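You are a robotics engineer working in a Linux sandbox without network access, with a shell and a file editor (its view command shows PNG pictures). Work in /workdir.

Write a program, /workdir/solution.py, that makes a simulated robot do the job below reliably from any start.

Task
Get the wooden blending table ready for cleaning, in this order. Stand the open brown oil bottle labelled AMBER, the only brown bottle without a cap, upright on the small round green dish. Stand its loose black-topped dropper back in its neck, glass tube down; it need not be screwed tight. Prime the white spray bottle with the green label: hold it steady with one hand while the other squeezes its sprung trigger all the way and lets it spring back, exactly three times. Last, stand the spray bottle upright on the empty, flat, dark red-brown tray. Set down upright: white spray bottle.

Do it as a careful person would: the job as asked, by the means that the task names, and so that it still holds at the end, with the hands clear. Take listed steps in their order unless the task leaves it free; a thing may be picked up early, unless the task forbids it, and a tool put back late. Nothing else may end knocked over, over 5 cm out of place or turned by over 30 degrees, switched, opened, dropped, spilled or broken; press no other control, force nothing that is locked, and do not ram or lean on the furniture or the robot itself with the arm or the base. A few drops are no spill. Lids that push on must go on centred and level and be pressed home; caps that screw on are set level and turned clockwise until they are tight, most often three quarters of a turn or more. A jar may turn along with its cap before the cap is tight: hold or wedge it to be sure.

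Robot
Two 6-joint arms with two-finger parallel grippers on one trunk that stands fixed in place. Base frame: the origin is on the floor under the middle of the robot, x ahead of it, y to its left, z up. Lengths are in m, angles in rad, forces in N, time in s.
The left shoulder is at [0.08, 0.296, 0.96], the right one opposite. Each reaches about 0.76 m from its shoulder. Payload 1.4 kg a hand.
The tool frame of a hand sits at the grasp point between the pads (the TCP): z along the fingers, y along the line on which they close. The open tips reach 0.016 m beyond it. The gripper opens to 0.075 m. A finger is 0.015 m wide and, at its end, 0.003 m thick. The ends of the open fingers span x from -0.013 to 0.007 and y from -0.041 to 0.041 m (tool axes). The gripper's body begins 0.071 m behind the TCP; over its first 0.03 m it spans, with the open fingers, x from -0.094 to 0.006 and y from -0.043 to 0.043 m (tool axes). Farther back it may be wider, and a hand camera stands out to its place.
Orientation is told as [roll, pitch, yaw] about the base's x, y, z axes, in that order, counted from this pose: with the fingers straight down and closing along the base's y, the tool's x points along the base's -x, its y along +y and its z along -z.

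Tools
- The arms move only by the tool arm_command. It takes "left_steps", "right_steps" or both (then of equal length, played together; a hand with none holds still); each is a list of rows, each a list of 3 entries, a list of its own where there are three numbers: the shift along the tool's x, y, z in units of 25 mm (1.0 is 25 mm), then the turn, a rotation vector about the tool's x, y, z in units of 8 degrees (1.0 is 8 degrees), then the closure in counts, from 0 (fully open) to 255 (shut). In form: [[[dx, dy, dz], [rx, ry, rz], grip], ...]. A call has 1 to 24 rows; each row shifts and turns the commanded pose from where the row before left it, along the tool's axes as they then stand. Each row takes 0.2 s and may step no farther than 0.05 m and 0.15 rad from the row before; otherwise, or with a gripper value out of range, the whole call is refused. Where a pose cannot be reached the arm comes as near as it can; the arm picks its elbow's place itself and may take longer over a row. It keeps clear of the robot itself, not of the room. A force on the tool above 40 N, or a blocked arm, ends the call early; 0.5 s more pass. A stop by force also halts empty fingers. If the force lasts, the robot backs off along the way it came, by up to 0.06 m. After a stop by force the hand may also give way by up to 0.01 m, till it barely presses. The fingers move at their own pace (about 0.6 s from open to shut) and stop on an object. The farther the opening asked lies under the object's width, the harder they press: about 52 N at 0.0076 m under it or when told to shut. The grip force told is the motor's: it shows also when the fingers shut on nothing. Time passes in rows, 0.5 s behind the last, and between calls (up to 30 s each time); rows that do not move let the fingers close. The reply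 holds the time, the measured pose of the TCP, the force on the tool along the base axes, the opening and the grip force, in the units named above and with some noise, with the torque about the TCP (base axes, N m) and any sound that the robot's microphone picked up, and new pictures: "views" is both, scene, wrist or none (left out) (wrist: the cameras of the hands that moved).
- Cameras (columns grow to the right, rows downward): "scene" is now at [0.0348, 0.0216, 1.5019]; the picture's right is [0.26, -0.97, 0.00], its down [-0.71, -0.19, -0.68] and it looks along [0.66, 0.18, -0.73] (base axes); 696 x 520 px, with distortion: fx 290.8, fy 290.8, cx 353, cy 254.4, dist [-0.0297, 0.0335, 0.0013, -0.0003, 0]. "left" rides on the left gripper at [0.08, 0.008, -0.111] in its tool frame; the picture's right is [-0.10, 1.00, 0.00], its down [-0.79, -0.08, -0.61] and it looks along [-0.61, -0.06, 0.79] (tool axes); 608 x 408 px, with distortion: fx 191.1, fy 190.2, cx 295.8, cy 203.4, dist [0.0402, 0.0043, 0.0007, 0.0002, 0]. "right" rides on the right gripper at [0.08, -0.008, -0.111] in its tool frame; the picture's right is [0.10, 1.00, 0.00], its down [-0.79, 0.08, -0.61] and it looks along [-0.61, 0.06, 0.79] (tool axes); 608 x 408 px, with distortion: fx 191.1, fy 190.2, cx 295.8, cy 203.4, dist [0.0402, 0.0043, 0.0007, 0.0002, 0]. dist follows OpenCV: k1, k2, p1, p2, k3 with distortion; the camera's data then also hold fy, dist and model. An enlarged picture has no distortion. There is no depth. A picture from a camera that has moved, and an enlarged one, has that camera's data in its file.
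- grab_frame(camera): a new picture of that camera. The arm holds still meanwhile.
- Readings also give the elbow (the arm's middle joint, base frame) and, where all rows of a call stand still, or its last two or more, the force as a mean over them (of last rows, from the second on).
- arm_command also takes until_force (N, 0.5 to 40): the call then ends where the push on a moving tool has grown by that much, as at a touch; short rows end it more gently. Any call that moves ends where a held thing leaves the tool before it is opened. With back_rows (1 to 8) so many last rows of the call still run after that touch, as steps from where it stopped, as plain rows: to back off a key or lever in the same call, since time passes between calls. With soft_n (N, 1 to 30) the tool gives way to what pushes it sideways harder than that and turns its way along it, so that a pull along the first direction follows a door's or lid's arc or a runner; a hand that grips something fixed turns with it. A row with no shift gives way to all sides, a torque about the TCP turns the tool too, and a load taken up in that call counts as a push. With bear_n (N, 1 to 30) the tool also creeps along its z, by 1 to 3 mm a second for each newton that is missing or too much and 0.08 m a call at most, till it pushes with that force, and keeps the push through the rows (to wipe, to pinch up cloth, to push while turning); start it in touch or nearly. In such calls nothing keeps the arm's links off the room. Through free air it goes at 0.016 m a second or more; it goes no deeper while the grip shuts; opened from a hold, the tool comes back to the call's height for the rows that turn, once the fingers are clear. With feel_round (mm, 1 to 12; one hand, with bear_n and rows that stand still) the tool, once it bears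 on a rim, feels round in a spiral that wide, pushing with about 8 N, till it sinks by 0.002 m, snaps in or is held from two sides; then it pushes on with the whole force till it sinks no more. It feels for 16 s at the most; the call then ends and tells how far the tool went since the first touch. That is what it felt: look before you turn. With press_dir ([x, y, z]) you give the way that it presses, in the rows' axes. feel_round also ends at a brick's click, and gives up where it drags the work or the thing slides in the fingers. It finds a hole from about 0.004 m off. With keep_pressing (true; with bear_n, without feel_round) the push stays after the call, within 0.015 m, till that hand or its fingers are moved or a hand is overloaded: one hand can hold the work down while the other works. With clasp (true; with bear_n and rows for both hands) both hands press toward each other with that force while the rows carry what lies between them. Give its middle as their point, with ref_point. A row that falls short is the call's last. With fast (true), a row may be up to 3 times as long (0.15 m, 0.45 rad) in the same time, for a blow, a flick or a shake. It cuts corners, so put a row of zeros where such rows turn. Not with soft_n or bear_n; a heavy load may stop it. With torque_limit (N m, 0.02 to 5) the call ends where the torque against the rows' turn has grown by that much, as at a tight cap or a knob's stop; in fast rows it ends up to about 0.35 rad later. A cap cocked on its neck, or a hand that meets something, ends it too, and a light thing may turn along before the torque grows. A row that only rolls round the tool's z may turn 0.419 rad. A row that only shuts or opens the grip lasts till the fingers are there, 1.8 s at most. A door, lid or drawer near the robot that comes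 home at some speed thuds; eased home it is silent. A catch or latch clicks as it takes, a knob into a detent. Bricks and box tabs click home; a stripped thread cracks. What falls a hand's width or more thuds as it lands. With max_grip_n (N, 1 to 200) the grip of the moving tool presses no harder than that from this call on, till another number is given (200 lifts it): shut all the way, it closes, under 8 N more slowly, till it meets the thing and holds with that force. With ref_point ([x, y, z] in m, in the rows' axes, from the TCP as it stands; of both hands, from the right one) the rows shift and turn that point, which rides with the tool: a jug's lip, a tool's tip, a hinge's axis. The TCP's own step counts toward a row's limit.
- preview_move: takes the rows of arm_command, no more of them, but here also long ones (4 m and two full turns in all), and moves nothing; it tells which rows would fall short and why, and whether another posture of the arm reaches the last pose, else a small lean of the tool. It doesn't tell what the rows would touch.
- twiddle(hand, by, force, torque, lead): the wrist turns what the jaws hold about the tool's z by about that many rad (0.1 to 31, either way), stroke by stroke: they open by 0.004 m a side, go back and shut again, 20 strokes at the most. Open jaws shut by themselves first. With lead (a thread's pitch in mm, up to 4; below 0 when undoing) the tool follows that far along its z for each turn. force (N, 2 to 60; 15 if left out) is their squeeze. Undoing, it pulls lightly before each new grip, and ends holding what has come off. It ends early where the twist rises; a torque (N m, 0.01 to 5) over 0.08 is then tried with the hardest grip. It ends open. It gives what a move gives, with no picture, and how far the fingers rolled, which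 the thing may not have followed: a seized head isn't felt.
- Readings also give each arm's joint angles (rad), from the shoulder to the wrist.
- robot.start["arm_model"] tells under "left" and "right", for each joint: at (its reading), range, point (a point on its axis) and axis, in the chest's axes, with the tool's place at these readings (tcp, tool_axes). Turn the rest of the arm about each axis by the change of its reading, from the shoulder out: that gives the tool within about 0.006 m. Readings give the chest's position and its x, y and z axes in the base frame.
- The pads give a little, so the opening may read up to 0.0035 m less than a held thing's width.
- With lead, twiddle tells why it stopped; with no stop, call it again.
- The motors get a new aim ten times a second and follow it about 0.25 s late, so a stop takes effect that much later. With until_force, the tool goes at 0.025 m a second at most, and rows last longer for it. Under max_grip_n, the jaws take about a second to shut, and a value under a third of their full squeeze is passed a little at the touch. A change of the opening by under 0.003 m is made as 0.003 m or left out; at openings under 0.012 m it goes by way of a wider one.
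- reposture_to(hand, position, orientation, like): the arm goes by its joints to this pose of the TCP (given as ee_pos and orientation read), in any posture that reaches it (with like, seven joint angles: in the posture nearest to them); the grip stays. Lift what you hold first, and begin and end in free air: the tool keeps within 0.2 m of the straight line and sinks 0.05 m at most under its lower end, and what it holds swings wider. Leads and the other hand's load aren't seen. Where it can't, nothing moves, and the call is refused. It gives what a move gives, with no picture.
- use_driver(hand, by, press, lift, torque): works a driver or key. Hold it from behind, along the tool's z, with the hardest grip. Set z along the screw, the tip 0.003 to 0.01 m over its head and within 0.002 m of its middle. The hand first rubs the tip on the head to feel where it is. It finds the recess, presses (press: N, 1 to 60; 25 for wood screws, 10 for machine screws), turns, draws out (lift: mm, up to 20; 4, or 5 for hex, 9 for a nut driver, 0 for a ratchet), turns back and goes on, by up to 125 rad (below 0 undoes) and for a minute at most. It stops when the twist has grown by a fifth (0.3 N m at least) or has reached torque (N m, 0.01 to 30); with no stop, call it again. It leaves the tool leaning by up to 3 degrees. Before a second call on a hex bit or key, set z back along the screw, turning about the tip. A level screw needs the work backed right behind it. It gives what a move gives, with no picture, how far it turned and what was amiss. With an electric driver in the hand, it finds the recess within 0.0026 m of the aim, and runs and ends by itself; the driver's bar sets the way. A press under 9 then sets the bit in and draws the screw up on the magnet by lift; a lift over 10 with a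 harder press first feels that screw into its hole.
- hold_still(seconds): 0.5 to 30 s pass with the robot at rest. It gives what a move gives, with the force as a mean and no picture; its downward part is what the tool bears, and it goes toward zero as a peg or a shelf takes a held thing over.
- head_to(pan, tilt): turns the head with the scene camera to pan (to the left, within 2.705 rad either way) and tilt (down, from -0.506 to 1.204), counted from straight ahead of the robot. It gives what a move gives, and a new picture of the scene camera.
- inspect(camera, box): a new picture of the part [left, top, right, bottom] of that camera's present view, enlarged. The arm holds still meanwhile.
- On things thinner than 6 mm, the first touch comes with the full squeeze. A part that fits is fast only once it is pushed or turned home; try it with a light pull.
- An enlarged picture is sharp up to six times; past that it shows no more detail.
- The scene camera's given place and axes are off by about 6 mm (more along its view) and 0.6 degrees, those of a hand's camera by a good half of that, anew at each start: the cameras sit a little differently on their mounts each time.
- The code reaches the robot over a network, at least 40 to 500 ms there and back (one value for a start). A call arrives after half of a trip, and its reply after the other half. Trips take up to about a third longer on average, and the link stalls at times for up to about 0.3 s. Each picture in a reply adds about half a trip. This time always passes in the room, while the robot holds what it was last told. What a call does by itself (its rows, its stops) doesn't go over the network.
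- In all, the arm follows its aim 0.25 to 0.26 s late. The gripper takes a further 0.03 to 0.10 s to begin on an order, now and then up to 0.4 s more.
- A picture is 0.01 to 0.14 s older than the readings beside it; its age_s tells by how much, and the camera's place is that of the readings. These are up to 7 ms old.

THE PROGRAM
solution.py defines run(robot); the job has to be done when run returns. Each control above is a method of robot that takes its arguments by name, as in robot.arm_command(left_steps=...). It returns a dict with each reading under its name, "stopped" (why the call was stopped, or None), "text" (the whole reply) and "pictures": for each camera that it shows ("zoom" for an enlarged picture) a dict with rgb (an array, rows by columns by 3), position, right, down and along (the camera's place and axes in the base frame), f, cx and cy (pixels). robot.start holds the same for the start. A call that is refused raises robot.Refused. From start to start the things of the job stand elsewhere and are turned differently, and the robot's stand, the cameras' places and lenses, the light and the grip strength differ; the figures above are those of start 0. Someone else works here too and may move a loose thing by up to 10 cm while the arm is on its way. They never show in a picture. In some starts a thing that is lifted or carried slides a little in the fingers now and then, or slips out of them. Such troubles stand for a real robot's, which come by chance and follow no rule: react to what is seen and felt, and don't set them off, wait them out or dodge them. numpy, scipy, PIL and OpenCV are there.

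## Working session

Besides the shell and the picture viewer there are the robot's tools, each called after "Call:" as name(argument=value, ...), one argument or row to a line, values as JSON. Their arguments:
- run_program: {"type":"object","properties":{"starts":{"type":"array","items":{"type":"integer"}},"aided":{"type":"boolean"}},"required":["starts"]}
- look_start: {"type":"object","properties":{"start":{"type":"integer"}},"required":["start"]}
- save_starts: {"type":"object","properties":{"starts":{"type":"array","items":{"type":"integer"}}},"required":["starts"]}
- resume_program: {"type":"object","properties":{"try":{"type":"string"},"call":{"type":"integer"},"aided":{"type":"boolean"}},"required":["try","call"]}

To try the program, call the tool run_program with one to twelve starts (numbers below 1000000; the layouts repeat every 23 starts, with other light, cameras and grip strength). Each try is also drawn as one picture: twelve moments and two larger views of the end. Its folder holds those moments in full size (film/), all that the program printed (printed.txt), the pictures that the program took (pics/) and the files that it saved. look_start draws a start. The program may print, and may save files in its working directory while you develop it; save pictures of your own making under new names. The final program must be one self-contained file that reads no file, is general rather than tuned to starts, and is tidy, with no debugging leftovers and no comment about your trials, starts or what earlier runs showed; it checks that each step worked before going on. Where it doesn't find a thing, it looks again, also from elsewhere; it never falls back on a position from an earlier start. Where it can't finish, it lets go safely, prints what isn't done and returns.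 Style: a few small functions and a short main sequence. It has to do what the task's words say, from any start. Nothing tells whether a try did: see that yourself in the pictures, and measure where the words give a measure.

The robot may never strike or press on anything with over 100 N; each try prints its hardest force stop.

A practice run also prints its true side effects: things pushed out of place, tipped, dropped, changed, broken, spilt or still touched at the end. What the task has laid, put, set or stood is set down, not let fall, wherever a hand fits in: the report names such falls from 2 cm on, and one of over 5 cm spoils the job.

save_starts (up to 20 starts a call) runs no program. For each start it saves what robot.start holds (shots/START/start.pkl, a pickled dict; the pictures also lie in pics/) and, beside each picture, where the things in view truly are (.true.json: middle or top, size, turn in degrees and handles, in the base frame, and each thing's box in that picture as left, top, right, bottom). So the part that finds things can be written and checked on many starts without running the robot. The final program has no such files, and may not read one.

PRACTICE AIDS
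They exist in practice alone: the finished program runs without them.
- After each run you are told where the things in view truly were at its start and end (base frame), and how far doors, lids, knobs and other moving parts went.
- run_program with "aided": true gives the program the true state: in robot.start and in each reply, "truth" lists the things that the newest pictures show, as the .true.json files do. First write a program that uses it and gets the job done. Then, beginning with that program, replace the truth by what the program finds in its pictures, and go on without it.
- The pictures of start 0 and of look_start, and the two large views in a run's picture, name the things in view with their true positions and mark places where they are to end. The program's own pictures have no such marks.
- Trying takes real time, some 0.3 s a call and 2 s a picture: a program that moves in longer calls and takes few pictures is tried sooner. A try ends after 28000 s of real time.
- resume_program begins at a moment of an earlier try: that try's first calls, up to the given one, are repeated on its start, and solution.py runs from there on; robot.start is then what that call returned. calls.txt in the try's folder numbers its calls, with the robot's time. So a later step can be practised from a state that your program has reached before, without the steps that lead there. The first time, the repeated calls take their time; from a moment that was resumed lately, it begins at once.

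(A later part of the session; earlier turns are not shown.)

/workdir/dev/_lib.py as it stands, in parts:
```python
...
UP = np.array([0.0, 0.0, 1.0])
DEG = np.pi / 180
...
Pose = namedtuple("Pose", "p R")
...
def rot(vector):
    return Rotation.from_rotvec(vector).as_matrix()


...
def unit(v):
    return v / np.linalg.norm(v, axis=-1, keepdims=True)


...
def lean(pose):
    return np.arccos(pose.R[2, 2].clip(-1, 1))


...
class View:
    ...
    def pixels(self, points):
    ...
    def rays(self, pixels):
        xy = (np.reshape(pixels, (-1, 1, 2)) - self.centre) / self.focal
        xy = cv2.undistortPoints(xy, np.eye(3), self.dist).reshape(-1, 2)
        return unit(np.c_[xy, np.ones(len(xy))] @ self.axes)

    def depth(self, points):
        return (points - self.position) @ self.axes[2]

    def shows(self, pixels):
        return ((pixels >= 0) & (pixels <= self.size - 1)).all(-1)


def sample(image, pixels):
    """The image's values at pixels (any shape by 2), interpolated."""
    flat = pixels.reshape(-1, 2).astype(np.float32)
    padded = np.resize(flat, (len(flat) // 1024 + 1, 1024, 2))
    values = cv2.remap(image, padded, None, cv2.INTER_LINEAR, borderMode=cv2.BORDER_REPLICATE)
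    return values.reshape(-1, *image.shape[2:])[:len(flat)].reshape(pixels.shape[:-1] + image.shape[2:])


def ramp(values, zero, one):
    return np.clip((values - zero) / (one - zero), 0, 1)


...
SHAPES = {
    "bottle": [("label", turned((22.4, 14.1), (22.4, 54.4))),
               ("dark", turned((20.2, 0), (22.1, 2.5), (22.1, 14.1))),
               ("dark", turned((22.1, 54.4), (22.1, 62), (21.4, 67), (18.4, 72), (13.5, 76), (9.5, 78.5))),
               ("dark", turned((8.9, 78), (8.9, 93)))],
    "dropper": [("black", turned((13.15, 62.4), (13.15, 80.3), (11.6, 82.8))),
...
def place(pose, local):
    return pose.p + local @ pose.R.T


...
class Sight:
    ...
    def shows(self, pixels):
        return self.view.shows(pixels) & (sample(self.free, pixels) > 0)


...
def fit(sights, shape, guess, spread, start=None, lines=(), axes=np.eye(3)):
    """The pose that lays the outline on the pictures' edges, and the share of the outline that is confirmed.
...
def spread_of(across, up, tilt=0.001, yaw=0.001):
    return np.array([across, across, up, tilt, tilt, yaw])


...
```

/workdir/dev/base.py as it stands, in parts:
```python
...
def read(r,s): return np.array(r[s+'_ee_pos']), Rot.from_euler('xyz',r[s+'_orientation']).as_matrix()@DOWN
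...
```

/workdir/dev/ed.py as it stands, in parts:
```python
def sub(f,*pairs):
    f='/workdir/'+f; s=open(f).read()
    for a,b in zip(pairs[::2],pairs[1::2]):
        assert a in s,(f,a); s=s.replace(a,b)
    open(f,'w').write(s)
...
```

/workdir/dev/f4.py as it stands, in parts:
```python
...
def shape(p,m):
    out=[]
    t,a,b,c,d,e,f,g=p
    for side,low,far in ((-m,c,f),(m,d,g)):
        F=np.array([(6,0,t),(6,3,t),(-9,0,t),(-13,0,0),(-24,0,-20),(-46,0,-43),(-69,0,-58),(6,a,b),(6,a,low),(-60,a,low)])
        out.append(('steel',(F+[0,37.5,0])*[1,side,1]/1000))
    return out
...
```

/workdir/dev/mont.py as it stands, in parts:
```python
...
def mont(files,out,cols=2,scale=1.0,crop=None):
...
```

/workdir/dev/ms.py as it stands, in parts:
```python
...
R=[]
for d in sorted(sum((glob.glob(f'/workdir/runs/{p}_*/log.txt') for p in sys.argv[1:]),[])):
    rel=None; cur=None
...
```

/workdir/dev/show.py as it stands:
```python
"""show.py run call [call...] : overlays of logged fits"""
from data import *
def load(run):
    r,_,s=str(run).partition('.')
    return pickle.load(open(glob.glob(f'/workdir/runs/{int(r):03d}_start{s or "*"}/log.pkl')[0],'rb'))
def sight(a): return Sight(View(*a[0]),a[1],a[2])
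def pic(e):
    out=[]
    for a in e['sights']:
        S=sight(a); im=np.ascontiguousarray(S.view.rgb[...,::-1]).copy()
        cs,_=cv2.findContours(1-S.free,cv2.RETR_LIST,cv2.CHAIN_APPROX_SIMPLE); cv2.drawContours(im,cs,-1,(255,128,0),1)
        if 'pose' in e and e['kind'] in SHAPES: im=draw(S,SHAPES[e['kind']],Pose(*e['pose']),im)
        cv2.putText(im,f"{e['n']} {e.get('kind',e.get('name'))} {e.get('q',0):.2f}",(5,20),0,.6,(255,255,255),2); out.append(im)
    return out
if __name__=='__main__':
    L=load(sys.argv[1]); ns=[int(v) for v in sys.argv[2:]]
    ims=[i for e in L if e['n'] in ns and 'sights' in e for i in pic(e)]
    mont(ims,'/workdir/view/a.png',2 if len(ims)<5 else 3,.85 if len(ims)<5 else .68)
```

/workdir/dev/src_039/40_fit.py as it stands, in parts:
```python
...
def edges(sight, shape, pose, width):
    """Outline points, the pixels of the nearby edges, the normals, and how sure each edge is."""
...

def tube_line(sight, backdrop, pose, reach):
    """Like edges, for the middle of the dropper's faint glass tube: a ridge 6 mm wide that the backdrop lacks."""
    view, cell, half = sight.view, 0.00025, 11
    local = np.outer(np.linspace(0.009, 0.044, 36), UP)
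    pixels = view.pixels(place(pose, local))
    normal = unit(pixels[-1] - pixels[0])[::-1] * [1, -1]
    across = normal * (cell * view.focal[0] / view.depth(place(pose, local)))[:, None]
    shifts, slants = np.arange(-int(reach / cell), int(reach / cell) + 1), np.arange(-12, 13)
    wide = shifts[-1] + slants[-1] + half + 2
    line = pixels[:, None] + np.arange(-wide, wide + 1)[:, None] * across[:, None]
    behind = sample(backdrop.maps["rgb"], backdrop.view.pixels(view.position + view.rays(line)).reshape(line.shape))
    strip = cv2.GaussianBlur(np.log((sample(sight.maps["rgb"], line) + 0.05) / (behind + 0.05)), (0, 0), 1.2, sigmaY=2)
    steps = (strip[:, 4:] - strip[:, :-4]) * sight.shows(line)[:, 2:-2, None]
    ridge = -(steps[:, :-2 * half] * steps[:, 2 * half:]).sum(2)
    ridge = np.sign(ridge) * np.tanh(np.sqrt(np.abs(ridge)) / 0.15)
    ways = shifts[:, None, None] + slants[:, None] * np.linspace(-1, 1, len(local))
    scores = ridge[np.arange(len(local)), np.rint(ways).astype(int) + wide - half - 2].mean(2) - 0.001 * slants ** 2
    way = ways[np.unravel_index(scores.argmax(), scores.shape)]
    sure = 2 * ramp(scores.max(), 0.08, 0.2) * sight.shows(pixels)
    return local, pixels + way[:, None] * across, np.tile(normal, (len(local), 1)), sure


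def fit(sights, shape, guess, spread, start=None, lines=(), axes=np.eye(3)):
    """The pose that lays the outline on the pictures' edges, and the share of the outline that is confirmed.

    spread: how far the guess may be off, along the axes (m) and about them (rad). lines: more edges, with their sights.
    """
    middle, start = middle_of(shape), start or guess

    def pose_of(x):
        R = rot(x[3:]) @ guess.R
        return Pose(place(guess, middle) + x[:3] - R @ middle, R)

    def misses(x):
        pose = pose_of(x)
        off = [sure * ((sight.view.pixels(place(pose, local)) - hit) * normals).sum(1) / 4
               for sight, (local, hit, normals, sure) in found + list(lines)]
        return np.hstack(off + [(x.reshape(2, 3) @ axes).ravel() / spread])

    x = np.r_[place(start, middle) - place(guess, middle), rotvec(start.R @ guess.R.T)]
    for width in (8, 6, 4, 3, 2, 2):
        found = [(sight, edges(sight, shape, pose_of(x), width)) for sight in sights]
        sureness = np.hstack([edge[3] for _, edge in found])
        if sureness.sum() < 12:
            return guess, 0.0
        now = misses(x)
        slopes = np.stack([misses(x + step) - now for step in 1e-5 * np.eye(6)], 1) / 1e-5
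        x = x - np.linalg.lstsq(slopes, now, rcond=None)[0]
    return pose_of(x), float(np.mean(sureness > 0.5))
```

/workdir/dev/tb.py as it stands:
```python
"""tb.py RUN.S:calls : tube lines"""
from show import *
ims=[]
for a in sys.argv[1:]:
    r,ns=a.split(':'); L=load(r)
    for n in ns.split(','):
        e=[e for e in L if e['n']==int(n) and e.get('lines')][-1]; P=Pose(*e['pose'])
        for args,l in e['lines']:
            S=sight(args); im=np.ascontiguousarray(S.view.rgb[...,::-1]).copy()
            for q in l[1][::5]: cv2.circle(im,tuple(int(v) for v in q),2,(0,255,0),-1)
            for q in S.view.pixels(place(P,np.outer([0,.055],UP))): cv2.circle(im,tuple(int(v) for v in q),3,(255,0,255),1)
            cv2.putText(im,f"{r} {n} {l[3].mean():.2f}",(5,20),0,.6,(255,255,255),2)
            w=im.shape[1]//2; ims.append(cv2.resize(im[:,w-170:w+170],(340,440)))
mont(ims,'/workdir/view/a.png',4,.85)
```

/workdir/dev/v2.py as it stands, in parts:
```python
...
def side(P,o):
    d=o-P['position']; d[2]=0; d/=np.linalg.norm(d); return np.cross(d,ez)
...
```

View /workdir/view/a.png

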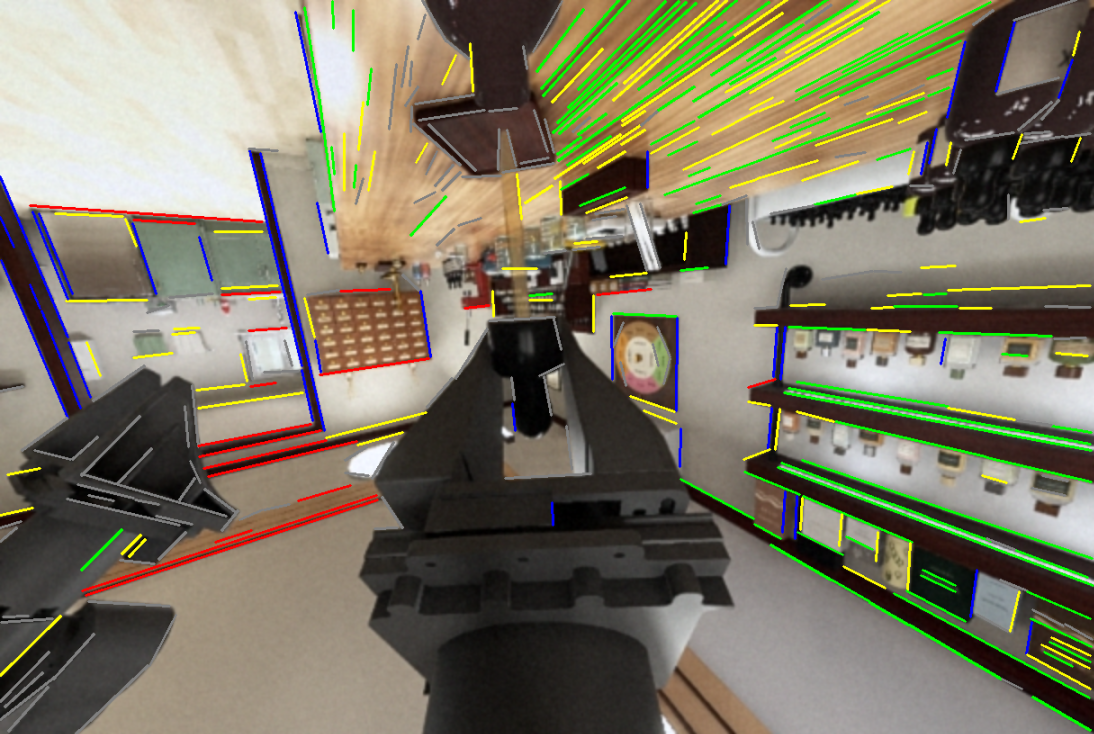

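```bash
cd /workdir/dev && python tb.py 40.1673:192,199,208,217,245,253,259,268 && cat tb3.py tb4.py | head -70
```

```text
from tb2 import *
def cam(e): V=View(*e['sights'][0][0]); return Pose(V.position,V.axes.T)
ims=[]; rows=[]; last=None
CFG=[(.03,1),(.03,2),(.05,2),(.02,2),(.012,3)]
for name,k,e,back,prev in cases([20,21,22,23,24]):
    if k>4 or name=='21.9': continue
    if name!=last:
        L=load(name); first=next(x for x in L if x['what']=='fit' and x['kind']=='dropper'); local=within(cam(first),Pose(*first['guess'])); last=name
    W=sight(e['sights'][0]); S=sight(e['lines'][1][0]); B=sight(back['sights'][0]); guess=riding(cam(e),local); sh=SHAPES['dropper']
    T=e['truth']; nb=min(T['bottle'],key=lambda t:np.linalg.norm(t['centre']-back['pose'][0])); nd=min(T['dropper'],key=lambda t:np.linalg.norm(t['centre']-guess.p-.055*UP))
    off=back['pose'][0]+.0465*UP-nb['centre']; out=[]
    for tilt,w in CFG:
        sp=spread_of(.004,.02,tilt)
        p0=fit([W],sh,guess,sp,slide(W,sh,guess,.018)[1])[0]
        l=tube_line(S,B,p0,.01); p=fit([W],sh,guess,sp,p0,[(S,(*l[:3],w*l[3]))])[0]
        res=((l[1]-S.view.pixels(place(p,l[0])))*l[2]).sum(1)
        err=(place(p,.055*UP)-off-nd['centre'])*1000; out.append((np.hypot(*err[:2]),abs(lean(p)/DEG-nd['tilt']),np.abs(res[0]),np.abs(res[-1])))
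    rows.append(out)
    if np.max(out[1][:2])>2: print(name,k,'sure',l[3].mean().round(2),np.round(out[0],1),np.round(out[1],1),nd['tilt'])
    if k==1:
        im=np.ascontiguousarray(S.view.rgb[...,::-1]).copy()
        for q in l[1][::5]: cv2.circle(im,tuple(int(v) for v in q),1,(0,255,0),-1)
        c=S.view.pixels(place(p,.022*UP)).astype(int); im=cv2.getRectSubPix(im,(120,160),tuple(map(float,c))); cv2.putText(im,name,(3,14),0,.45,(255,255,255),1); ims.append(im)
R=np.array(rows)
for c,m,x in zip(CFG,R.mean(0),np.percentile(R,95,0)): print(c,m.round(2),x.round(1))
mont(ims,'/workdir/view/a.png',9,1)
from tb2 import *
def cam(e): V=View(*e['sights'][0][0]); return Pose(V.position,V.axes.T)
ims=[]; last=None
for name,k,e,back,prev in cases([21,23,24]):
    if k!=1 or name not in('21.8','23.19','24.8','21.5'): continue
    L=load(name); first=next(x for x in L if x['what']=='fit' and x['kind']=='dropper'); local=within(cam(first),Pose(*first['guess']))
    W=sight(e['sights'][0]); guess=riding(cam(e),local); sh=SHAPES['dropper']
    sc,st=slide(W,sh,guess,.018); p,q=fit([W],sh,guess,spread_of(.004,.02,.03),st)
    print(name,sc,(st.p-guess.p)*1000,q,(p.p-guess.p)*1000, (e['pose'][0]-guess.p)*1000, e['q'])
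    ims+=[draw(W,sh,x,np.ascontiguousarray(W.view.rgb[...,::-1]).copy()) for x in (guess,st)]
mont(ims,'/workdir/view/a.png',4,.45)
```

View /workdir/view/a.png

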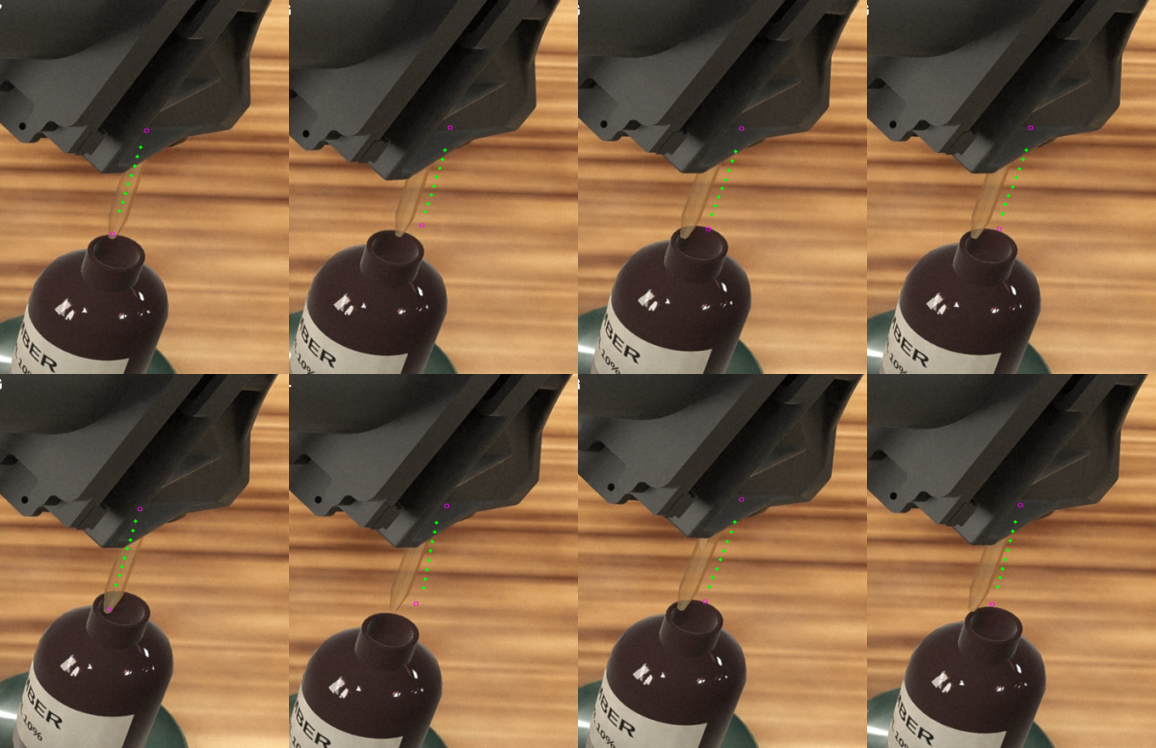

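```bash
cd /workdir/dev && cat > tl.py <<'E'
"""tube-line cases with their true backdrops, from a run's pics"""
from show import *
import os,re
def picture(f):
    j=json.load(open(f)); P={k:np.array(v) if isinstance(v,list) else v for k,v in j.items()}
    P['rgb']=cv2.imread(f[:-5]+'.png')[...,::-1].copy(); return P
def cases(d):
    L=pickle.load(open(d+'/log.pkl','rb')); out=[]
    files=sorted(glob.glob(d+'/pics/*_zoom.json'),key=lambda f:int(os.path.basename(f).split('_')[0]))
    calls=[int(l.split()[0]) for l in open(d+'/calls.txt') if 'inspect' in l]
    assert len(calls)==len(files),(len(calls),len(files))
    byc=dict(zip(calls,files)); used={e['n'] for e in L if 'sights' in e}
    for i,e in enumerate(L):
        if e.get('lines'):
            b=max(c for c in calls if c<e['n'] and c not in used)
            args=e['lines'][0][0]
            first=[x for x in L[:i] if x.get('kind')=='dropper'][-1]; bottle=[x for x in L[:i] if x.get('kind')=='bottle'][-1]
            out.append(dict(name=d.split('/')[-1][1:].replace('_start','.'),n=e['n'],e=e,side=args,back=((picture(byc[b]),*args[0][1:]),args[1],args[2]),first=first,bottle=bottle))
    return out
def strips(c,reach=.01):
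    sight_,backdrop,pose=sight(c['side']),sight(c['back']),Pose(*c['first']['pose'])
    view,cell=sight_.view,.00025
    local=np.outer(np.linspace(-.006,.05,113),UP); pixels=view.pixels(place(pose,local))
    normal=unit(pixels[-1]-pixels[0])[::-1]*[1,-1]
    across=normal*(cell*view.focal[0]/view.depth(place(pose,local)))[:,None]
    line=pixels[:,None]+np.arange(-65,66)[:,None]*across[:,None]
    behind=sample(backdrop.maps['rgb'],backdrop.view.pixels(view.position+view.rays(line)).reshape(line.shape))
    now=sample(sight_.maps['rgb'],line)
    return now,behind,sight_.shows(line)
if __name__=='__main__':
    ims=[]
    for c in cases('/workdir/runs/040_start1673')[:8]:
        now,behind,m=strips(c); d=np.log((now+.05)/(behind+.05))
        im=np.vstack([(now*200).clip(0,255),(behind*200).clip(0,255),(128+d*400).clip(0,255)*(.6+.4*m[...,None])]).astype(np.uint8)[...,::-1]
        ims.append(cv2.resize(im,None,fx=1.15,fy=2))
    mont(ims,'/workdir/view/a.png',8,1)
E
python tl.py
```

```text
(no output)
```

View /workdir/view/a.png

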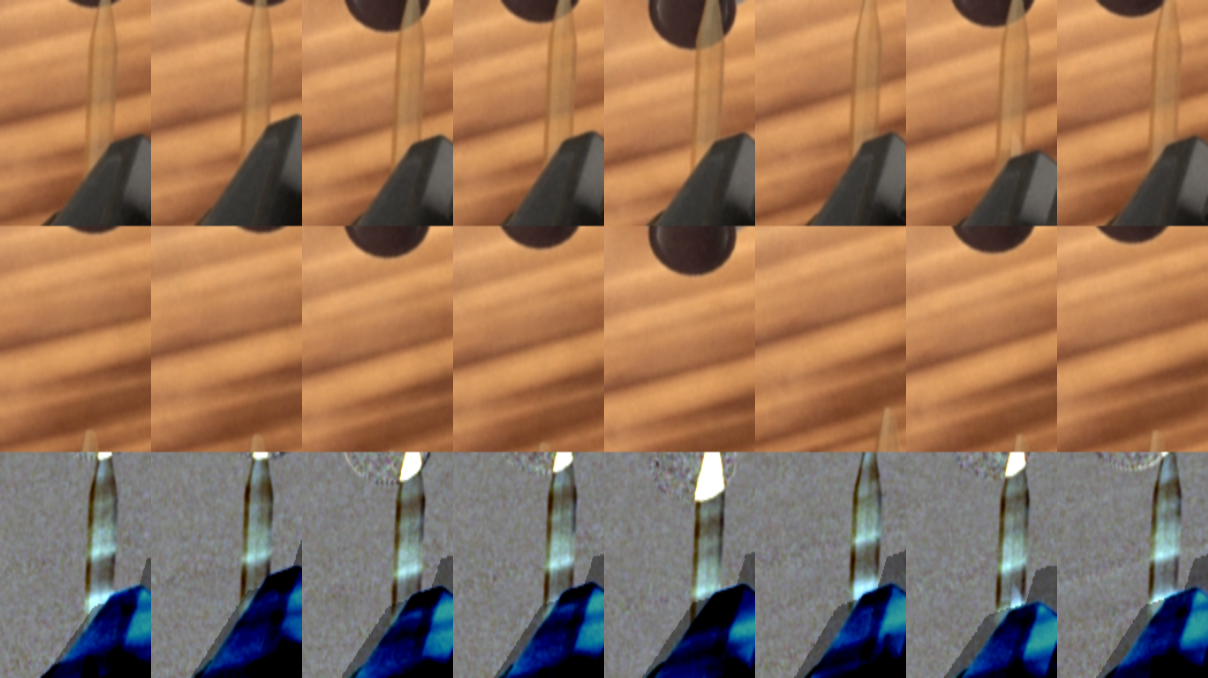

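```bash
cd /workdir/dev && cat > tl2.py <<'E'
from tl import *
from multiprocessing import Pool
def one(d):
    try: C=cases(d)
    except Exception as x: print(d,repr(x)[:80]); return []
    out=[]
    for c in C:
        e=c['e']; T=e['truth']; bp=c['bottle']
        known=bp['guess'][0]
        off=nd=None
        if 'bottle' in T and 'dropper' in T:
            nb=min(T['bottle'],key=lambda t:np.linalg.norm(t['centre']-known)); nd=min(T['dropper'],key=lambda t:np.linalg.norm(t['centre']-e['pose'][0]-.055*UP))
            off=known+.0465*UP-nb['centre']
        out.append(dict(name=c['name'],n=c['n'],side=c['side'],back=c['back'],close=e['sights'][0],picked=e['guess'],first=c['first']['pose'],q1=c['first']['q'],old=e['pose'],oldline=e['lines'][0][1],known=known,
                        true=None if off is None else np.array(nd['centre'])+off,tilt=None if nd is None else nd['tilt']))
    return out
if __name__=='__main__':
    ds=sorted(sum((glob.glob(f'/workdir/runs/{p}_*') for p in ('026','027','031','032','034','038','039','040')),[]))
    with Pool(4) as p: R=sum(p.map(one,ds),[])
    pickle.dump(R,open('/tmp/tubes.pkl','wb')); print(len(R),sum(r['true'] is not None for r in R))
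E
nproc; free -g | head -2; time python tl2.py; ls -la /tmp/tubes.pkl
```

```text
2
               total        used        free      shared  buff/cache   available
Mem:               3           0           3           0           0           3
253 176
-rw-r--r-- 1 agent agent 742515719 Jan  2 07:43 /tmp/tubes.pkl
real	0m9.688s
user	0m8.663s
sys	0m6.291s
```

```bash
cd /workdir/dev && cat > tl3.py <<'E'
from tl import *
R=pickle.load(open('/tmp/tubes.pkl','rb'))
def new_line(sight, backdrop, pose, reach):
    view, cell, half, rim = sight.view, 0.00025, 12, 6
    local = np.outer(np.linspace(0.009, 0.044, 36), UP)
    pixels = view.pixels(place(pose, local))
    normal = unit(pixels[-1] - pixels[0])[::-1] * [1, -1]
    across = normal * (cell * view.focal[0] / view.depth(place(pose, local)))[:, None]
    shifts, slants = np.arange(-int(reach / cell), int(reach / cell) + 1), np.arange(-12, 13)
    wide = shifts[-1] + slants[-1] + half + rim
    line = pixels[:, None] + np.arange(-wide, wide + 1)[:, None] * across[:, None]
    behind = sample(backdrop.maps["rgb"], backdrop.view.pixels(view.position + view.rays(line)).reshape(line.shape))
    strip = cv2.GaussianBlur(np.log((sample(sight.maps["rgb"], line) + 0.1) / (behind + 0.1)), (0, 0), 1.0, sigmaY=1)
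    changed = ramp(np.linalg.norm(strip - np.median(strip, 1, keepdims=True), axis=2), 0.03, 0.09)
    kernel = np.r_[np.full(rim, -0.5 / rim), np.full(2 * half + 1, 1 / (2 * half + 1)), np.full(rim, -0.5 / rim)]
    band = cv2.filter2D(changed, -1, kernel[None]) * cv2.erode(sight.shows(line).astype(np.uint8), np.ones((1, len(kernel))))
    ways = shifts[:, None, None] + slants[:, None] * np.linspace(-1, 1, len(local))
    scores = band[np.arange(len(local)), np.rint(ways).astype(int) + wide].mean(2) - 0.0003 * slants ** 2
    way = ways[np.unravel_index(scores.argmax(), scores.shape)]
    hits = pixels + way[:, None] * across
    return local, hits, np.tile(normal, (len(local), 1)), scores.max(), changed, way + wide, band
if __name__=='__main__':
    ims=[]; sc=[]
    for i,r in enumerate(R):
        S,B=sight(r['side']),sight(r['back']); l=new_line(S,B,Pose(*r['first']),.012); o=r['oldline']
        d=((l[1]-o[1])*l[2]).sum(1)[[0,-1]]; sc.append(l[3])
        if np.abs(d).max()>5 or l[3]<.3:
            im=cv2.cvtColor((l[4]*255).astype(np.uint8),cv2.COLOR_GRAY2BGR); im=cv2.resize(im,None,fx=1,fy=4,interpolation=0)
            for k in range(0,36,3): cv2.circle(im,(int(l[5][k]),4*k+2),1,(0,0,255),-1)
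            cv2.putText(im,f"{i} {l[3]:.2f} {o[3].mean():.1f}",(2,12),0,.4,(0,255,0),1); cv2.putText(im,f"{d.round()}",(2,140),0,.4,(0,255,0),1); ims.append(im)
    print(len(ims),np.percentile(sc,[0,5,25,50,75]))
    mont(ims[:64],'/workdir/view/a.png',8,.95)
E
time python tl3.py
```

```text
36 [0.23  0.316 0.583 0.741 0.829]
real	0m9.872s
user	0m8.929s
sys	0m0.800s
```

View /workdir/view/a.png

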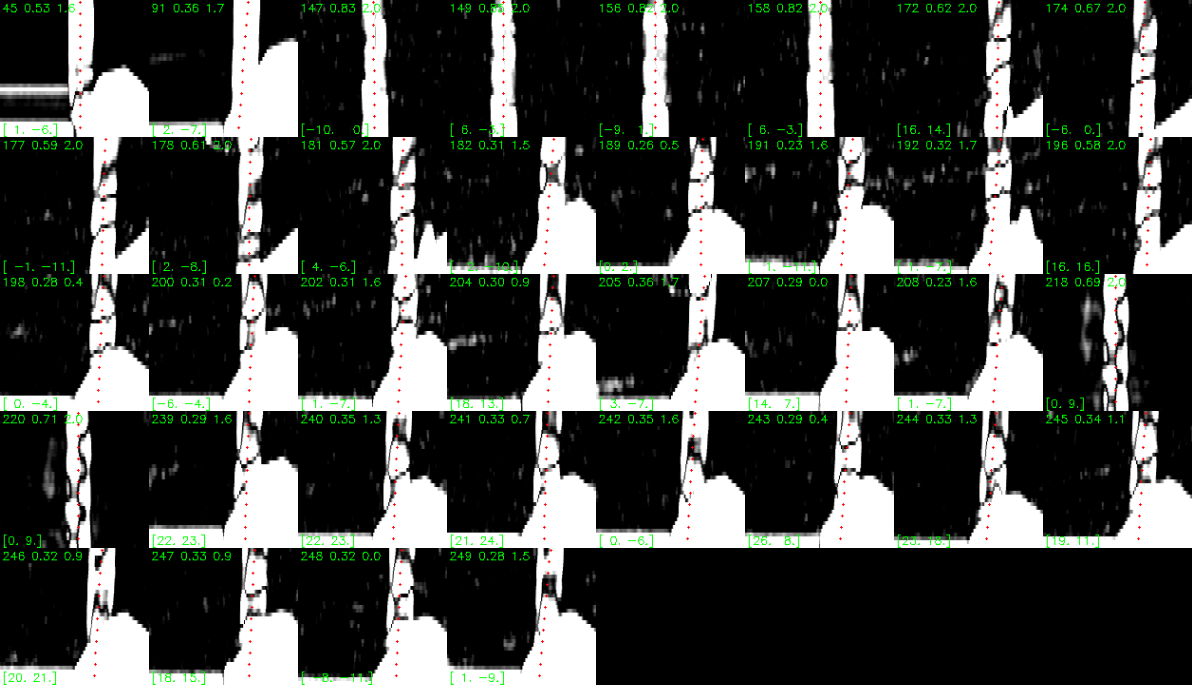

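```bash
cd /workdir/dev && cat > tl4.py <<'E'
from tl3 import *
def decoupled(close,side,line,pose,sig=(.008,.04)):
    local,hits,normals,sure=line
    ahead=unit((pose.p-close.view.position)*[1,1,0]); collar=place(pose,.076*UP)
    def pose_of(x):
        R=rot(x[1]*np.cross(UP,ahead))@pose.R
        return Pose(collar+x[0]*ahead-R@(.076*UP),R)
    def misses(x):
        return np.r_[sure*((side.view.pixels(place(pose_of(x),local))-hits)*normals).sum(1)/4,x/sig]
    return pose_of(least_squares(misses,[0,0],x_scale=sig).x)
rows=[]
for i,r in enumerate(R):
    if r['true'] is None: continue
    S,B,W=sight(r['side']),sight(r['back']),sight(r['close']); P=Pose(*r['first']); l=new_line(S,B,P,.012)
    vis=l[6][np.arange(36),np.rint(l[5]).astype(int)]
    line=(*l[:3],2*ramp(vis,.2,.5))
    ahead=unit((P.p-W.view.position)*[1,1,0]); F=np.array([ahead,np.cross(UP,ahead),UP])
    sp=spread_of(.004,.02,.025); sp[3:5]=.015,.1
    A=fit([W],SHAPES['dropper'],Pose(*r['picked']),sp,P,[(S,line)],F.T)[0]
    ps=[P,Pose(*r['old']),A,decoupled(W,S,line,P),decoupled(W,S,line,P,(.008,.1)),decoupled(W,S,line,P,(.008,.02))]
    rows.append([[*(F@(place(p,.055*UP)-r['true'])*1000),lean(p)/DEG-r['tilt']] for p in ps]); r['row']=rows[-1]
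A=np.array(rows)
for k,n in enumerate(['hand','old','joint','dec.04','dec.1','dec.02']):
    h=np.hypot(A[:,k,0],A[:,k,1]); print(n,'mean',A[:,k].mean(0).round(2),'sd',A[:,k].std(0).round(2),'h',np.percentile(h,[50,90,97,100]).round(1))
names=sorted({r['name'] for r in R if 'row' in r})
for n in names:
    a=np.array([r['row'] for r in R if r['name']==n and 'row' in r]).mean(0)
    print(n,a[0,:3].round(1),a[1,:2].round(1),a[2,:2].round(1),a[3,:2].round(1))
E
time python tl4.py
```

```text
hand mean [ 2.12  0.11 -2.67 -0.27] sd [2.71 0.74 0.78 0.86] h [1.8 7.2 8.3 9.4]
old mean [ 0.81  0.27 -2.7  -0.31] sd [1.79 0.87 0.72 1.02] h [1.1 2.8 6.7 8.3]
joint mean [ 0.84  0.28 -2.62 -0.15] sd [1.15 0.86 0.83 1.06] h [1.1 2.6 3.9 4.8]
dec.04 mean [ 0.37  0.11 -2.67 -0.18] sd [0.83 0.74 0.78 0.7 ] h [0.8 1.8 2.6 3.7]
dec.1 mean [ 0.44  0.11 -2.67 -0.05] sd [0.92 0.74 0.78 0.82] h [0.8 2.1 2.8 3.9]
dec.02 mean [ 0.32  0.11 -2.67 -0.3 ] sd [0.83 0.74 0.78 0.69] h [0.8 1.8 2.6 3.8]
26.23 [ 1.  -0.6 -2.4] [ 0.4 -0.6] [ 0.4 -0.7] [ 0.3 -0.6]
26.24 [-1.5  0.6 -1.1] [0.5 0.5] [-0.2  0.3] [0.2 0.6]
26.27 [ 0.1  0.3 -2.9] [0.4 0.1] [0.7 0.4] [0.6 0.3]
26.29 [ 0.8  0.  -2.4] [-0.  0.] [0.2 0.1] [0. 0.]
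26.36 [ 0.9 -0.3 -3.5] [-0.5 -0.2] [-1.1 -0.4] [-1.2 -0.3]
26.48 [ 1.5 -0.6 -3. ] [ 0.1 -0.6] [-0.  -0.8] [-0.3 -0.6]
27.31 [ 3.   0.1 -2.8] [1.  0.4] [1.2 0.4] [0.8 0.1]
27.32 [ 2.1 -0.5 -3.6] [ 0.5 -0.5] [ 0.3 -0.7] [ 0.2 -0.5]
27.33 [ 1.4 -0.3 -2.9] [ 0.5 -0.2] [ 0.6 -0.3] [ 0.4 -0.3]
27.34 [ 2.8 -0.  -2.8] [0.5 0. ] [1.  0.4] [ 0.3 -0. ]
27.35 [ 0.9  0.7 -2. ] [0.8 0.7] [1.  0.9] [0.7 0.7]
27.37 [ 3.1  1.  -3.2] [1.  1.1] [0.8 0.9] [0.3 1. ]
27.38 [ 1.  -0.2 -3.2] [ 0.2 -0.2] [ 0.4 -0.4] [ 0.4 -0.2]
27.39 [ 5.   2.7 -3.1] [2.9 2.7] [3.1 2.8] [2.2 2.7]
27.40 [ 5.7 -0.4 -1.7] [-0.  -0.2] [ 1.  -0.1] [ 0.2 -0.4]
27.41 [ 0.4  0.1 -2.9] [0.5 0.1] [0.5 0.4] [0.3 0.1]
27.42 [-1.7  0.2 -2.6] [ 0.2 -0.1] [0.4 0.3] [0.4 0.2]
31.44 [ 0.7 -0.5 -3. ] [-0.8 -0.8] [-0.4 -0.8] [-0.4 -0.5]
31.45 [ 2.2  0.4 -2.6] [-0.8  0.6] [1.2 0.8] [0.4 0.4]
31.46 [ 0.1  0.3 -2.7] [0.9 0.3] [0.1 0.3] [-0.1  0.3]
31.47 [ 2.9 -0.3 -2.2] [-0.1 -0.1] [ 0.1 -0. ] [-0.2 -0.3]
31.49 [-0.5  0.1 -2.4] [-0.9 -0.1] [-1.  -0.1] [-0.9  0.1]
31.50 [ 0.6  0.4 -3.6] [0.1 0.5] [0.1 0.5] [-0.1  0.4]
31.51 [ 1.3 -0.8 -2.8] [-1.4 -0.9] [-0.9 -0.7] [-1.2 -0.8]
31.52 [ 0.5  0.2 -3.2] [0.6 0.2] [0.4 0.3] [0.3 0.2]
31.53 [ 3.5 -0.6 -2.1] [-0.6 -0.2] [ 0.2 -0.2] [-0.2 -0.6]
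31.54 [ 2.1 -0.3 -3.6] [ 1.2 -0.3] [ 1.2 -0.3] [ 0.9 -0.3]
31.55 [-2.4 -0.8 -2.9] [-0.8 -0.7] [-0.9 -0.8] [-0.8 -0.8]
31.56 [ 1.4 -0.  -3.1] [1.2 0.1] [1.  0.1] [ 0.7 -0. ]
32.57 [ 1.1  0.1 -3.1] [0.6 0.2] [1.3 0.2] [1.2 0.1]
32.59 [ 0.5 -0.1 -2.9] [-0.1 -0.2] [ 0.6 -0.2] [ 0.6 -0.1]
32.60 [ 4.6  1.3 -3.9] [1.7 1.2] [1.5 1.2] [1.  1.3]
32.61 [ 0.3  0.4 -2.7] [0.5 0.5] [0.5 0.5] [0.4 0.4]
32.62 [ 3.9  2.2 -3.4] [1.9 2.5] [2.2 2.5] [1.6 2.2]
32.63 [ 8.2  0.7 -1.4] [1.2 1.4] [3.1 1.4] [1.2 0.7]
32.64 [ 1.1 -0.2 -2.9] [-0.9 -0.2] [-0.9 -0.2] [-1.1 -0.2]
32.66 [-1.3  0.1 -3.2] [1.1 0.3] [0.8 0.3] [0.7 0.1]
32.67 [ 1.2 -0.5 -3. ] [-0.2 -0.6] [-0.2 -0.6] [-0.4 -0.5]
32.68 [ 2.   0.1 -3.1] [1.6 0.2] [1.6 0.2] [1.2 0.1]
34.58 [-0.2  0.1 -2.4] [1.1 0.2] [0.6 0.2] [0.2 0.1]
34.65 [ 5.3  0.2 -1.7] [0.2 1.1] [0.5 1. ] [-0.2  0.2]
38.105134 [ 0.9 -0.  -2. ] [ 0.5 -0.1] [ 0.4 -0.1] [ 0.4 -0. ]
38.187268 [ 0.7 -0.2 -2.5] [ 0.3 -0.3] [ 0.4 -0.3] [ 0.4 -0.2]
38.23000 [ 1.4 -0.4 -2.4] [ 0.2 -0.6] [-0.  -0.6] [ 0.  -0.4]
38.269402 [-0.1 -0.7 -3.1] [-0.8 -0.7] [-0.3 -0.8] [-0.5 -0.7]
38.351536 [-0.3 -1.1 -3.2] [ 0.3 -1.1] [ 0.5 -1. ] [ 0.5 -1.1]
38.433670 [ 1.4 -0.5 -2.6] [-0.4 -0.5] [-0.4 -0.5] [-0.6 -0.5]
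38.515804 [ 2.2  0.3 -3.3] [1.2 0.5] [1.1 0.5] [0.4 0.3]
38.597938 [ 0.6 -0.9 -2.7] [-1.7 -1.1] [-0.5 -0.9] [-0.5 -0.9]
38.680072 [ 0.4  0.3 -2.5] [0.5 0.3] [0.5 0.3] [0.4 0.3]
38.762206 [-0.4 -0.2 -2.5] [ 0.8 -0.1] [ 0.  -0.1] [-0.  -0.2]
38.844340 [ 2.   0.6 -2.9] [1.6 0.7] [1.3 0.7] [0.7 0.6]
38.926474 [ 1.   0.8 -3.3] [1.5 1.4] [1.9 1.4] [1.6 0.8]
40.1673 [ 7.9  0.2 -1.4] [5.5 0.7] [2.7 0.6] [0.5 0.2]
40.773 [ 3.2  0.8 -3.3] [1.5 0.7] [1.5 0.7] [1.2 0.8]
real	0m16.562s
user	0m15.372s
sys	0m1.127s
```

```bash
cd /workdir && cat dev/ed.py && python - <<'E'
import sys; sys.path.insert(0,'dev')
from ed import *
s=open('src/40_fit.py').read()
a=s.index('def tube_line'); b=s.index('def fit(')
new='''def tube_line(sight, backdrop, pose, reach):
    """Like edges, for the middle of the dropper's faint glass tube: a band 6 mm wide that the backdrop lacks."""
    view, cell, band = sight.view, 0.00025, np.r_[[-1 / 12] * 6, [1 / 25] * 25, [-1 / 12] * 6]
    local = np.outer(np.linspace(0.009, 0.044, 36), UP)
    pixels = view.pixels(place(pose, local))
    normal = unit(pixels[-1] - pixels[0])[::-1] * [1, -1]
    across = normal * (cell * view.focal[0] / view.depth(place(pose, local)))[:, None]
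    shifts, slants = np.arange(-int(reach / cell), int(reach / cell) + 1), np.arange(-12, 13)
    wide = shifts[-1] + slants[-1] + len(band) // 2
    line = pixels[:, None] + np.arange(-wide, wide + 1)[:, None] * across[:, None]
    behind = sample(backdrop.maps["rgb"], backdrop.view.pixels(view.position + view.rays(line)).reshape(line.shape))
    strip = cv2.GaussianBlur(np.log((sample(sight.maps["rgb"], line) + 0.1) / (behind + 0.1)), (0, 0), 1)
    changed = ramp(np.linalg.norm(strip - np.median(strip, 1, keepdims=True), axis=2), 0.03, 0.09)
    match = cv2.filter2D(changed, -1, band[None]) * cv2.erode(sight.shows(line).astype(np.uint8), np.ones_like(band[None]))
    ways = shifts[:, None, None] + slants[:, None] * np.linspace(-1, 1, len(local))
    scores = match[np.arange(len(local)), np.rint(ways).astype(int) + wide]
    best = np.unravel_index((scores.mean(2) - 0.0003 * slants ** 2).argmax(), ways.shape[:2])
    return local, pixels + ways[best][:, None] * across, normal, ramp(scores[best], 0.2, 0.5)


def fit_tube(sight, backdrop, pose, ahead):
    """The dropper's pose once it is slid along ahead and swung about its collar to where the sight shows its tube."""
    local, hits, normal, sure = tube_line(sight, backdrop, pose, 0.012)
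    collar, spread = 0.076 * UP, [0.008, 0.04]

    def pose_of(x):
        R = rot(x[1] * np.cross(UP, ahead)) @ pose.R
        return Pose(place(pose, collar) + x[0] * ahead - R @ collar, R)

    def misses(x):
        return np.r_[sure * ((sight.view.pixels(place(pose_of(x), local)) - hits) @ normal) / 2, x / spread]

    return pose_of(least_squares(misses, [0, 0], x_scale=spread).x)


'''
s=s[:a]+new+s[b:]
open('src/40_fit.py','w').write(s)
sub('src/40_fit.py','def fit(sights, shape, guess, spread, start=None, lines=(), axes=np.eye(3)):','def fit(sight, shape, guess, spread, start=None):',
'''the outline on the pictures' edges''','''the outline on the picture's edges''',
'''spread: how far the guess may be off, along the axes (m) and about them (rad). lines: more edges, with their sights.''','''spread: how far the guess may be off, along the base's axes (m) and about them (rad).''',
'''        pose = pose_of(x)
        off = [sure * ((sight.view.pixels(place(pose, local)) - hit) * normals).sum(1) / 4
               for sight, (local, hit, normals, sure) in found + list(lines)]
        return np.hstack(off + [(x.reshape(2, 3) @ axes).ravel() / spread])
''','''        return np.r_[sure * ((sight.view.pixels(place(pose_of(x), local)) - hits) * normals).sum(1) / 4, x / spread]
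''',
'''        found = [(sight, edges(sight, shape, pose_of(x), width)) for sight in sights]
        sureness = np.hstack([edge[3] for _, edge in found])
        if sureness.sum() < 12:''','''        local, hits, normals, sure = edges(sight, shape, pose_of(x), width)
        if sure.sum() < 12:''','np.mean(sureness > 0.5)','np.mean(sure > 0.5)')
E
grep -n "fit(\[" src/*.py; awk '/PLAN dropper/{p=1} p' runs/039_start773/log.txt | sed 's/-true \[nan nan nan\]//; s/err \[nan nan nan\]//' | grep -v "locate spray\|locate tray\|fit spray" | cut -c1-130 | head -90
```

```text
def sub(f,*pairs):
    f='/workdir/'+f; s=open(f).read()
    for a,b in zip(pairs[::2],pairs[1::2]):
        assert a in s,(f,a); s=s.replace(a,b)
    open(f,'w').write(s)
def cut(f,a,b,new):
    f='/workdir/'+f; s=open(f).read(); i=s.index(a); j=s.index(b,i) if b else len(s); open(f,'w').write(s[:i]+new+s[j:])
src/65_bench.py:27:            seen, quality = fit([sight], fingers, hand, spread_of(0.006, 0.006), seen)
src/65_bench.py:82:        pose, quality = fit([sight], shape, Pose(guess.p, start.R), spread, start)
src/65_bench.py:171:                seen = fit([close], SHAPES[kind], pose, spread_of(0.1, 0.1), seen)[0]
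src/70_moves.py:158:            tries.append((close, *fit([close], shape, picked, spread, slide(close, shape, guess, 0.018)[1])))
src/70_moves.py:166:            pose, quality = fit([close], shape, picked, spread, pose, [(side, line)], rot(stance_of(self.arm.pose)[3] * UP))
src/70_moves.py:177:                seen, quality = fit([close], SHAPES["spray"], guess, spread_of(0.03, 0.03, 0.08, 0.3), seen)
src/70_moves.py:259:    pose, quality = fit([close], SHAPES["dropper"], seat, spread_of(0.002, 0.002, 0.03))
#73 t60 PLAN dropper -> bottle left z0.076 p35 h-0->-20 [0.572 0.299] [0.506 0.198]
#76 t65   locate dropper q0.45 -guess [ 0.1 -0.1 -0. ]  lean 0.0/0
#78 t65   locate dropper q0.68 -guess [ -3.7  -1.  -14.3]  lean 0.0/0
#78 t65 HAND left shift [-9.4  3.  12.7] turn [ 1.3 -2.9 -1. ]
#84 t70   locate dropper q0.69 -guess [8.9 0.2 8.9]  lean 0.0/0
#87 t76 shut left 0.027 16.6 shift [-18.3   2.8   3.8] turn [ 1.5 -5.1 -0.5]
#92 t80   fit dropper q0.90 -guess [-3.   0.2 -0.3]  lean 1.4/0
#95 t82   fit dropper q0.91 -guess [-3.   0.4 -0.3]  lean 0.7/0
#97 t84   locate bottle q0.72 -guess [0.1 0.  0. ]  lean 0.0/0
#103 t88   locate bottle q0.81 -guess [-5.5  0.2  3.4]  lean 0.0/0
#103 t88 HAND left shift [-12.8   2.7   0.4] turn [ 0.6 -5.  -0.1]
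#104 t88   fit dropper q0.93 -guess [-2.8  0.8 -0.2]  lean 0.7/0
#105 t88   tube px [0.8 0.9] sure 2.0
#105 t88   fit dropper q0.92 -guess [-2.8  1.1 -0.2]  lean 0.7/0
#105 t88 REL est [  2.8  -0.5 114.8] 
#109 t90   locate bottle q0.77 -guess [-5.2 -0.4 -3.3]  lean 0.0/0
#110 t90   fit dropper q0.94 -guess [-3.2  0.7 -0.1]  lean 1.1/0
#111 t90   tube px [2.5 4.4] sure 2.0
#111 t90   fit dropper q0.90 -guess [-3.8  1.4  0. ]  lean 0.6/0
#111 t90 REL est [  0.1   0.6 112.6] 
#112 t92   TIP [ 0.  -0.9 -1.3] 79
#113 t92   TIP [-0.5 -0.1  0.2] 76
#114 t93   TIP [-0.3 -0.4  0.7] 74
#115 t94   TIP [ 0.5  0.7 -1.3] 71
#116 t95   TIP [-0.2  0.9  0.1] 66
#117 t96   TIP [ 0.1 -0.4  2. ] 60
#118 t96   TIP [ 0.1 -0.8 -0.8] 52
#119 t98   TIP [-0.   0.5 -0.1] 35
#120 t99   TIP [0.1 0.4 0.6] 20
#121 t100   TIP [ 0.2 -0.5  0.5] 10
#124 t101   locate bottle q0.53 -guess [6.4 0.1 3. ]  lean 0.0/0
#125 t101   fit dropper q0.10 -guess [-1.3 -1.3  2. ]  lean 1.4/0
#125 t101 COLLAR False true [nan nan nan] 0 0
#141 t115   locate bottle q0.36 -guess [3.2 2.9 2.1]  lean 0.0/0
#142 t115   fit dropper q0.74 -guess [-0.4  1.6 -2.2]  lean 3.9/0
#142 t115 COLLAR True true [nan nan nan] 0 0
#148 t123   locate dropper q0.43 -guess [1.8 1.5 0. ]  lean 0.0/0
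#149 t123   locate bottle q0.45 -guess [15.6  4.5  0. ]  lean 0.0/0
#150 t123   locate dish q0.97 -guess [-0.  -0.3 -0. ]  lean 0.0/0
#151 t123 SURVEY unseen [] gone [] fallen [] edge 0.39 clutter 20
#151 t123 PLAN spray -> None right z0.187 p0 h46->60 [0.524 0.053] [0.46 0.03]
#156 t131 HAND right shift [ 9.8  2.  -0.3] turn [-0.3  2.7 -1.8]
#165 t140 shut right 0.0312 41.0 shift [ 9.3  0.2 -1.3] turn [-0.5  2.8 -2. ]
#196 t163 lower from [ 0.4 -0.1 18. ]
#199 t170 lowered to [-5.5  1.3  0. ]
#206 t180   locate dropper q0.45 -guess [2.4 1.1 0. ]  lean 0.0/0
#207 t180   locate bottle q0.43 -guess [1.4 0.8 0. ]  lean 0.0/0
#208 t180   locate dish q0.98 -guess [1.2 0.8 0. ]  lean 0.0/0
#209 t180 SURVEY unseen [] gone [] fallen [] edge 0.39 clutter 21
#214 t185 HAND left shift [-19.3   4.5   0.2] turn [ 0.3 -5.   0.5]
#221 t193 shut left 0.0566 41.6 shift [-20.6   7.4   1.1] turn [ 0.8 -4.9  0.8]
#227 t201 HAND right shift [10.1  0.5 -2.3] turn [-0.5  2.7 -1.9]
#235 t208 TEXT click None
#235 t208 shut right 0.0521 58.9 shift [ 9.3 -0.2 -3.7] turn [-0.2  2.6 -1.7]
#237 t211 TEXT click None
#237 t211 shut right 0.0521 58.7 shift [ 9.3 -0.2 -3.7] turn [-0.2  2.6 -1.7]
#239 t213 TEXT click None
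#239 t213 shut right 0.0521 58.4 shift [ 9.3 -0.2 -3.7] turn [-0.2  2.6 -1.7]
#249 t230   locate dropper q0.44 -guess [-1.2 -1.8  0. ]  lean 0.0/0
#250 t230   locate bottle q0.44 -guess [-1.1 -1.9  0. ]  lean 0.0/0
#251 t230   locate dish q0.98 -guess [-1.1 -1.9 -0. ]  lean 0.0/0
#252 t230 SURVEY unseen [] gone [] fallen [] edge 0.39 clutter 22
#252 t230 PLAN spray -> tray left z0.065 p20 h322->330 [0.462 0.033] [ 0.471 -0.15 ]
#257 t236 HAND left shift [-20.4   4.5   0.9] turn [ 0.8 -5.   0.1]
#264 t244 shut left 0.0562 41.3 shift [-22.1   5.9   0.2] turn [ 0.9 -5.1  0.4]
#287 t262 REL est [ -0.7  -0.9 172.5] 
#294 t267 REL est [ -2.   -2.2 148.8] 
#294 t267 lower from [-1.2 -2.  15.8]
#297 t273 lowered to [-0.7  0.9  0. ]
#307 t288   locate dropper q0.42 -guess [1.4 1.  0. ]  lean 0.0/0
#308 t288   locate bottle q0.43 -guess [1.7 1.3 0. ]  lean 0.0/0
#309 t288   locate dish q0.98 -guess [1.7 1.3 0. ]  lean 0.0/0
#310 t288 SURVEY unseen [] gone [] fallen [] edge 0.39 clutter 23
```

```bash
cd /workdir && sed -i 's/fit(\[\(sight\|close\)\], /fit(\1, /' src/65_bench.py src/70_moves.py && cd dev && python sh2.py 39.773:97,109,124,125,141,149
```

```text
(no output)
```

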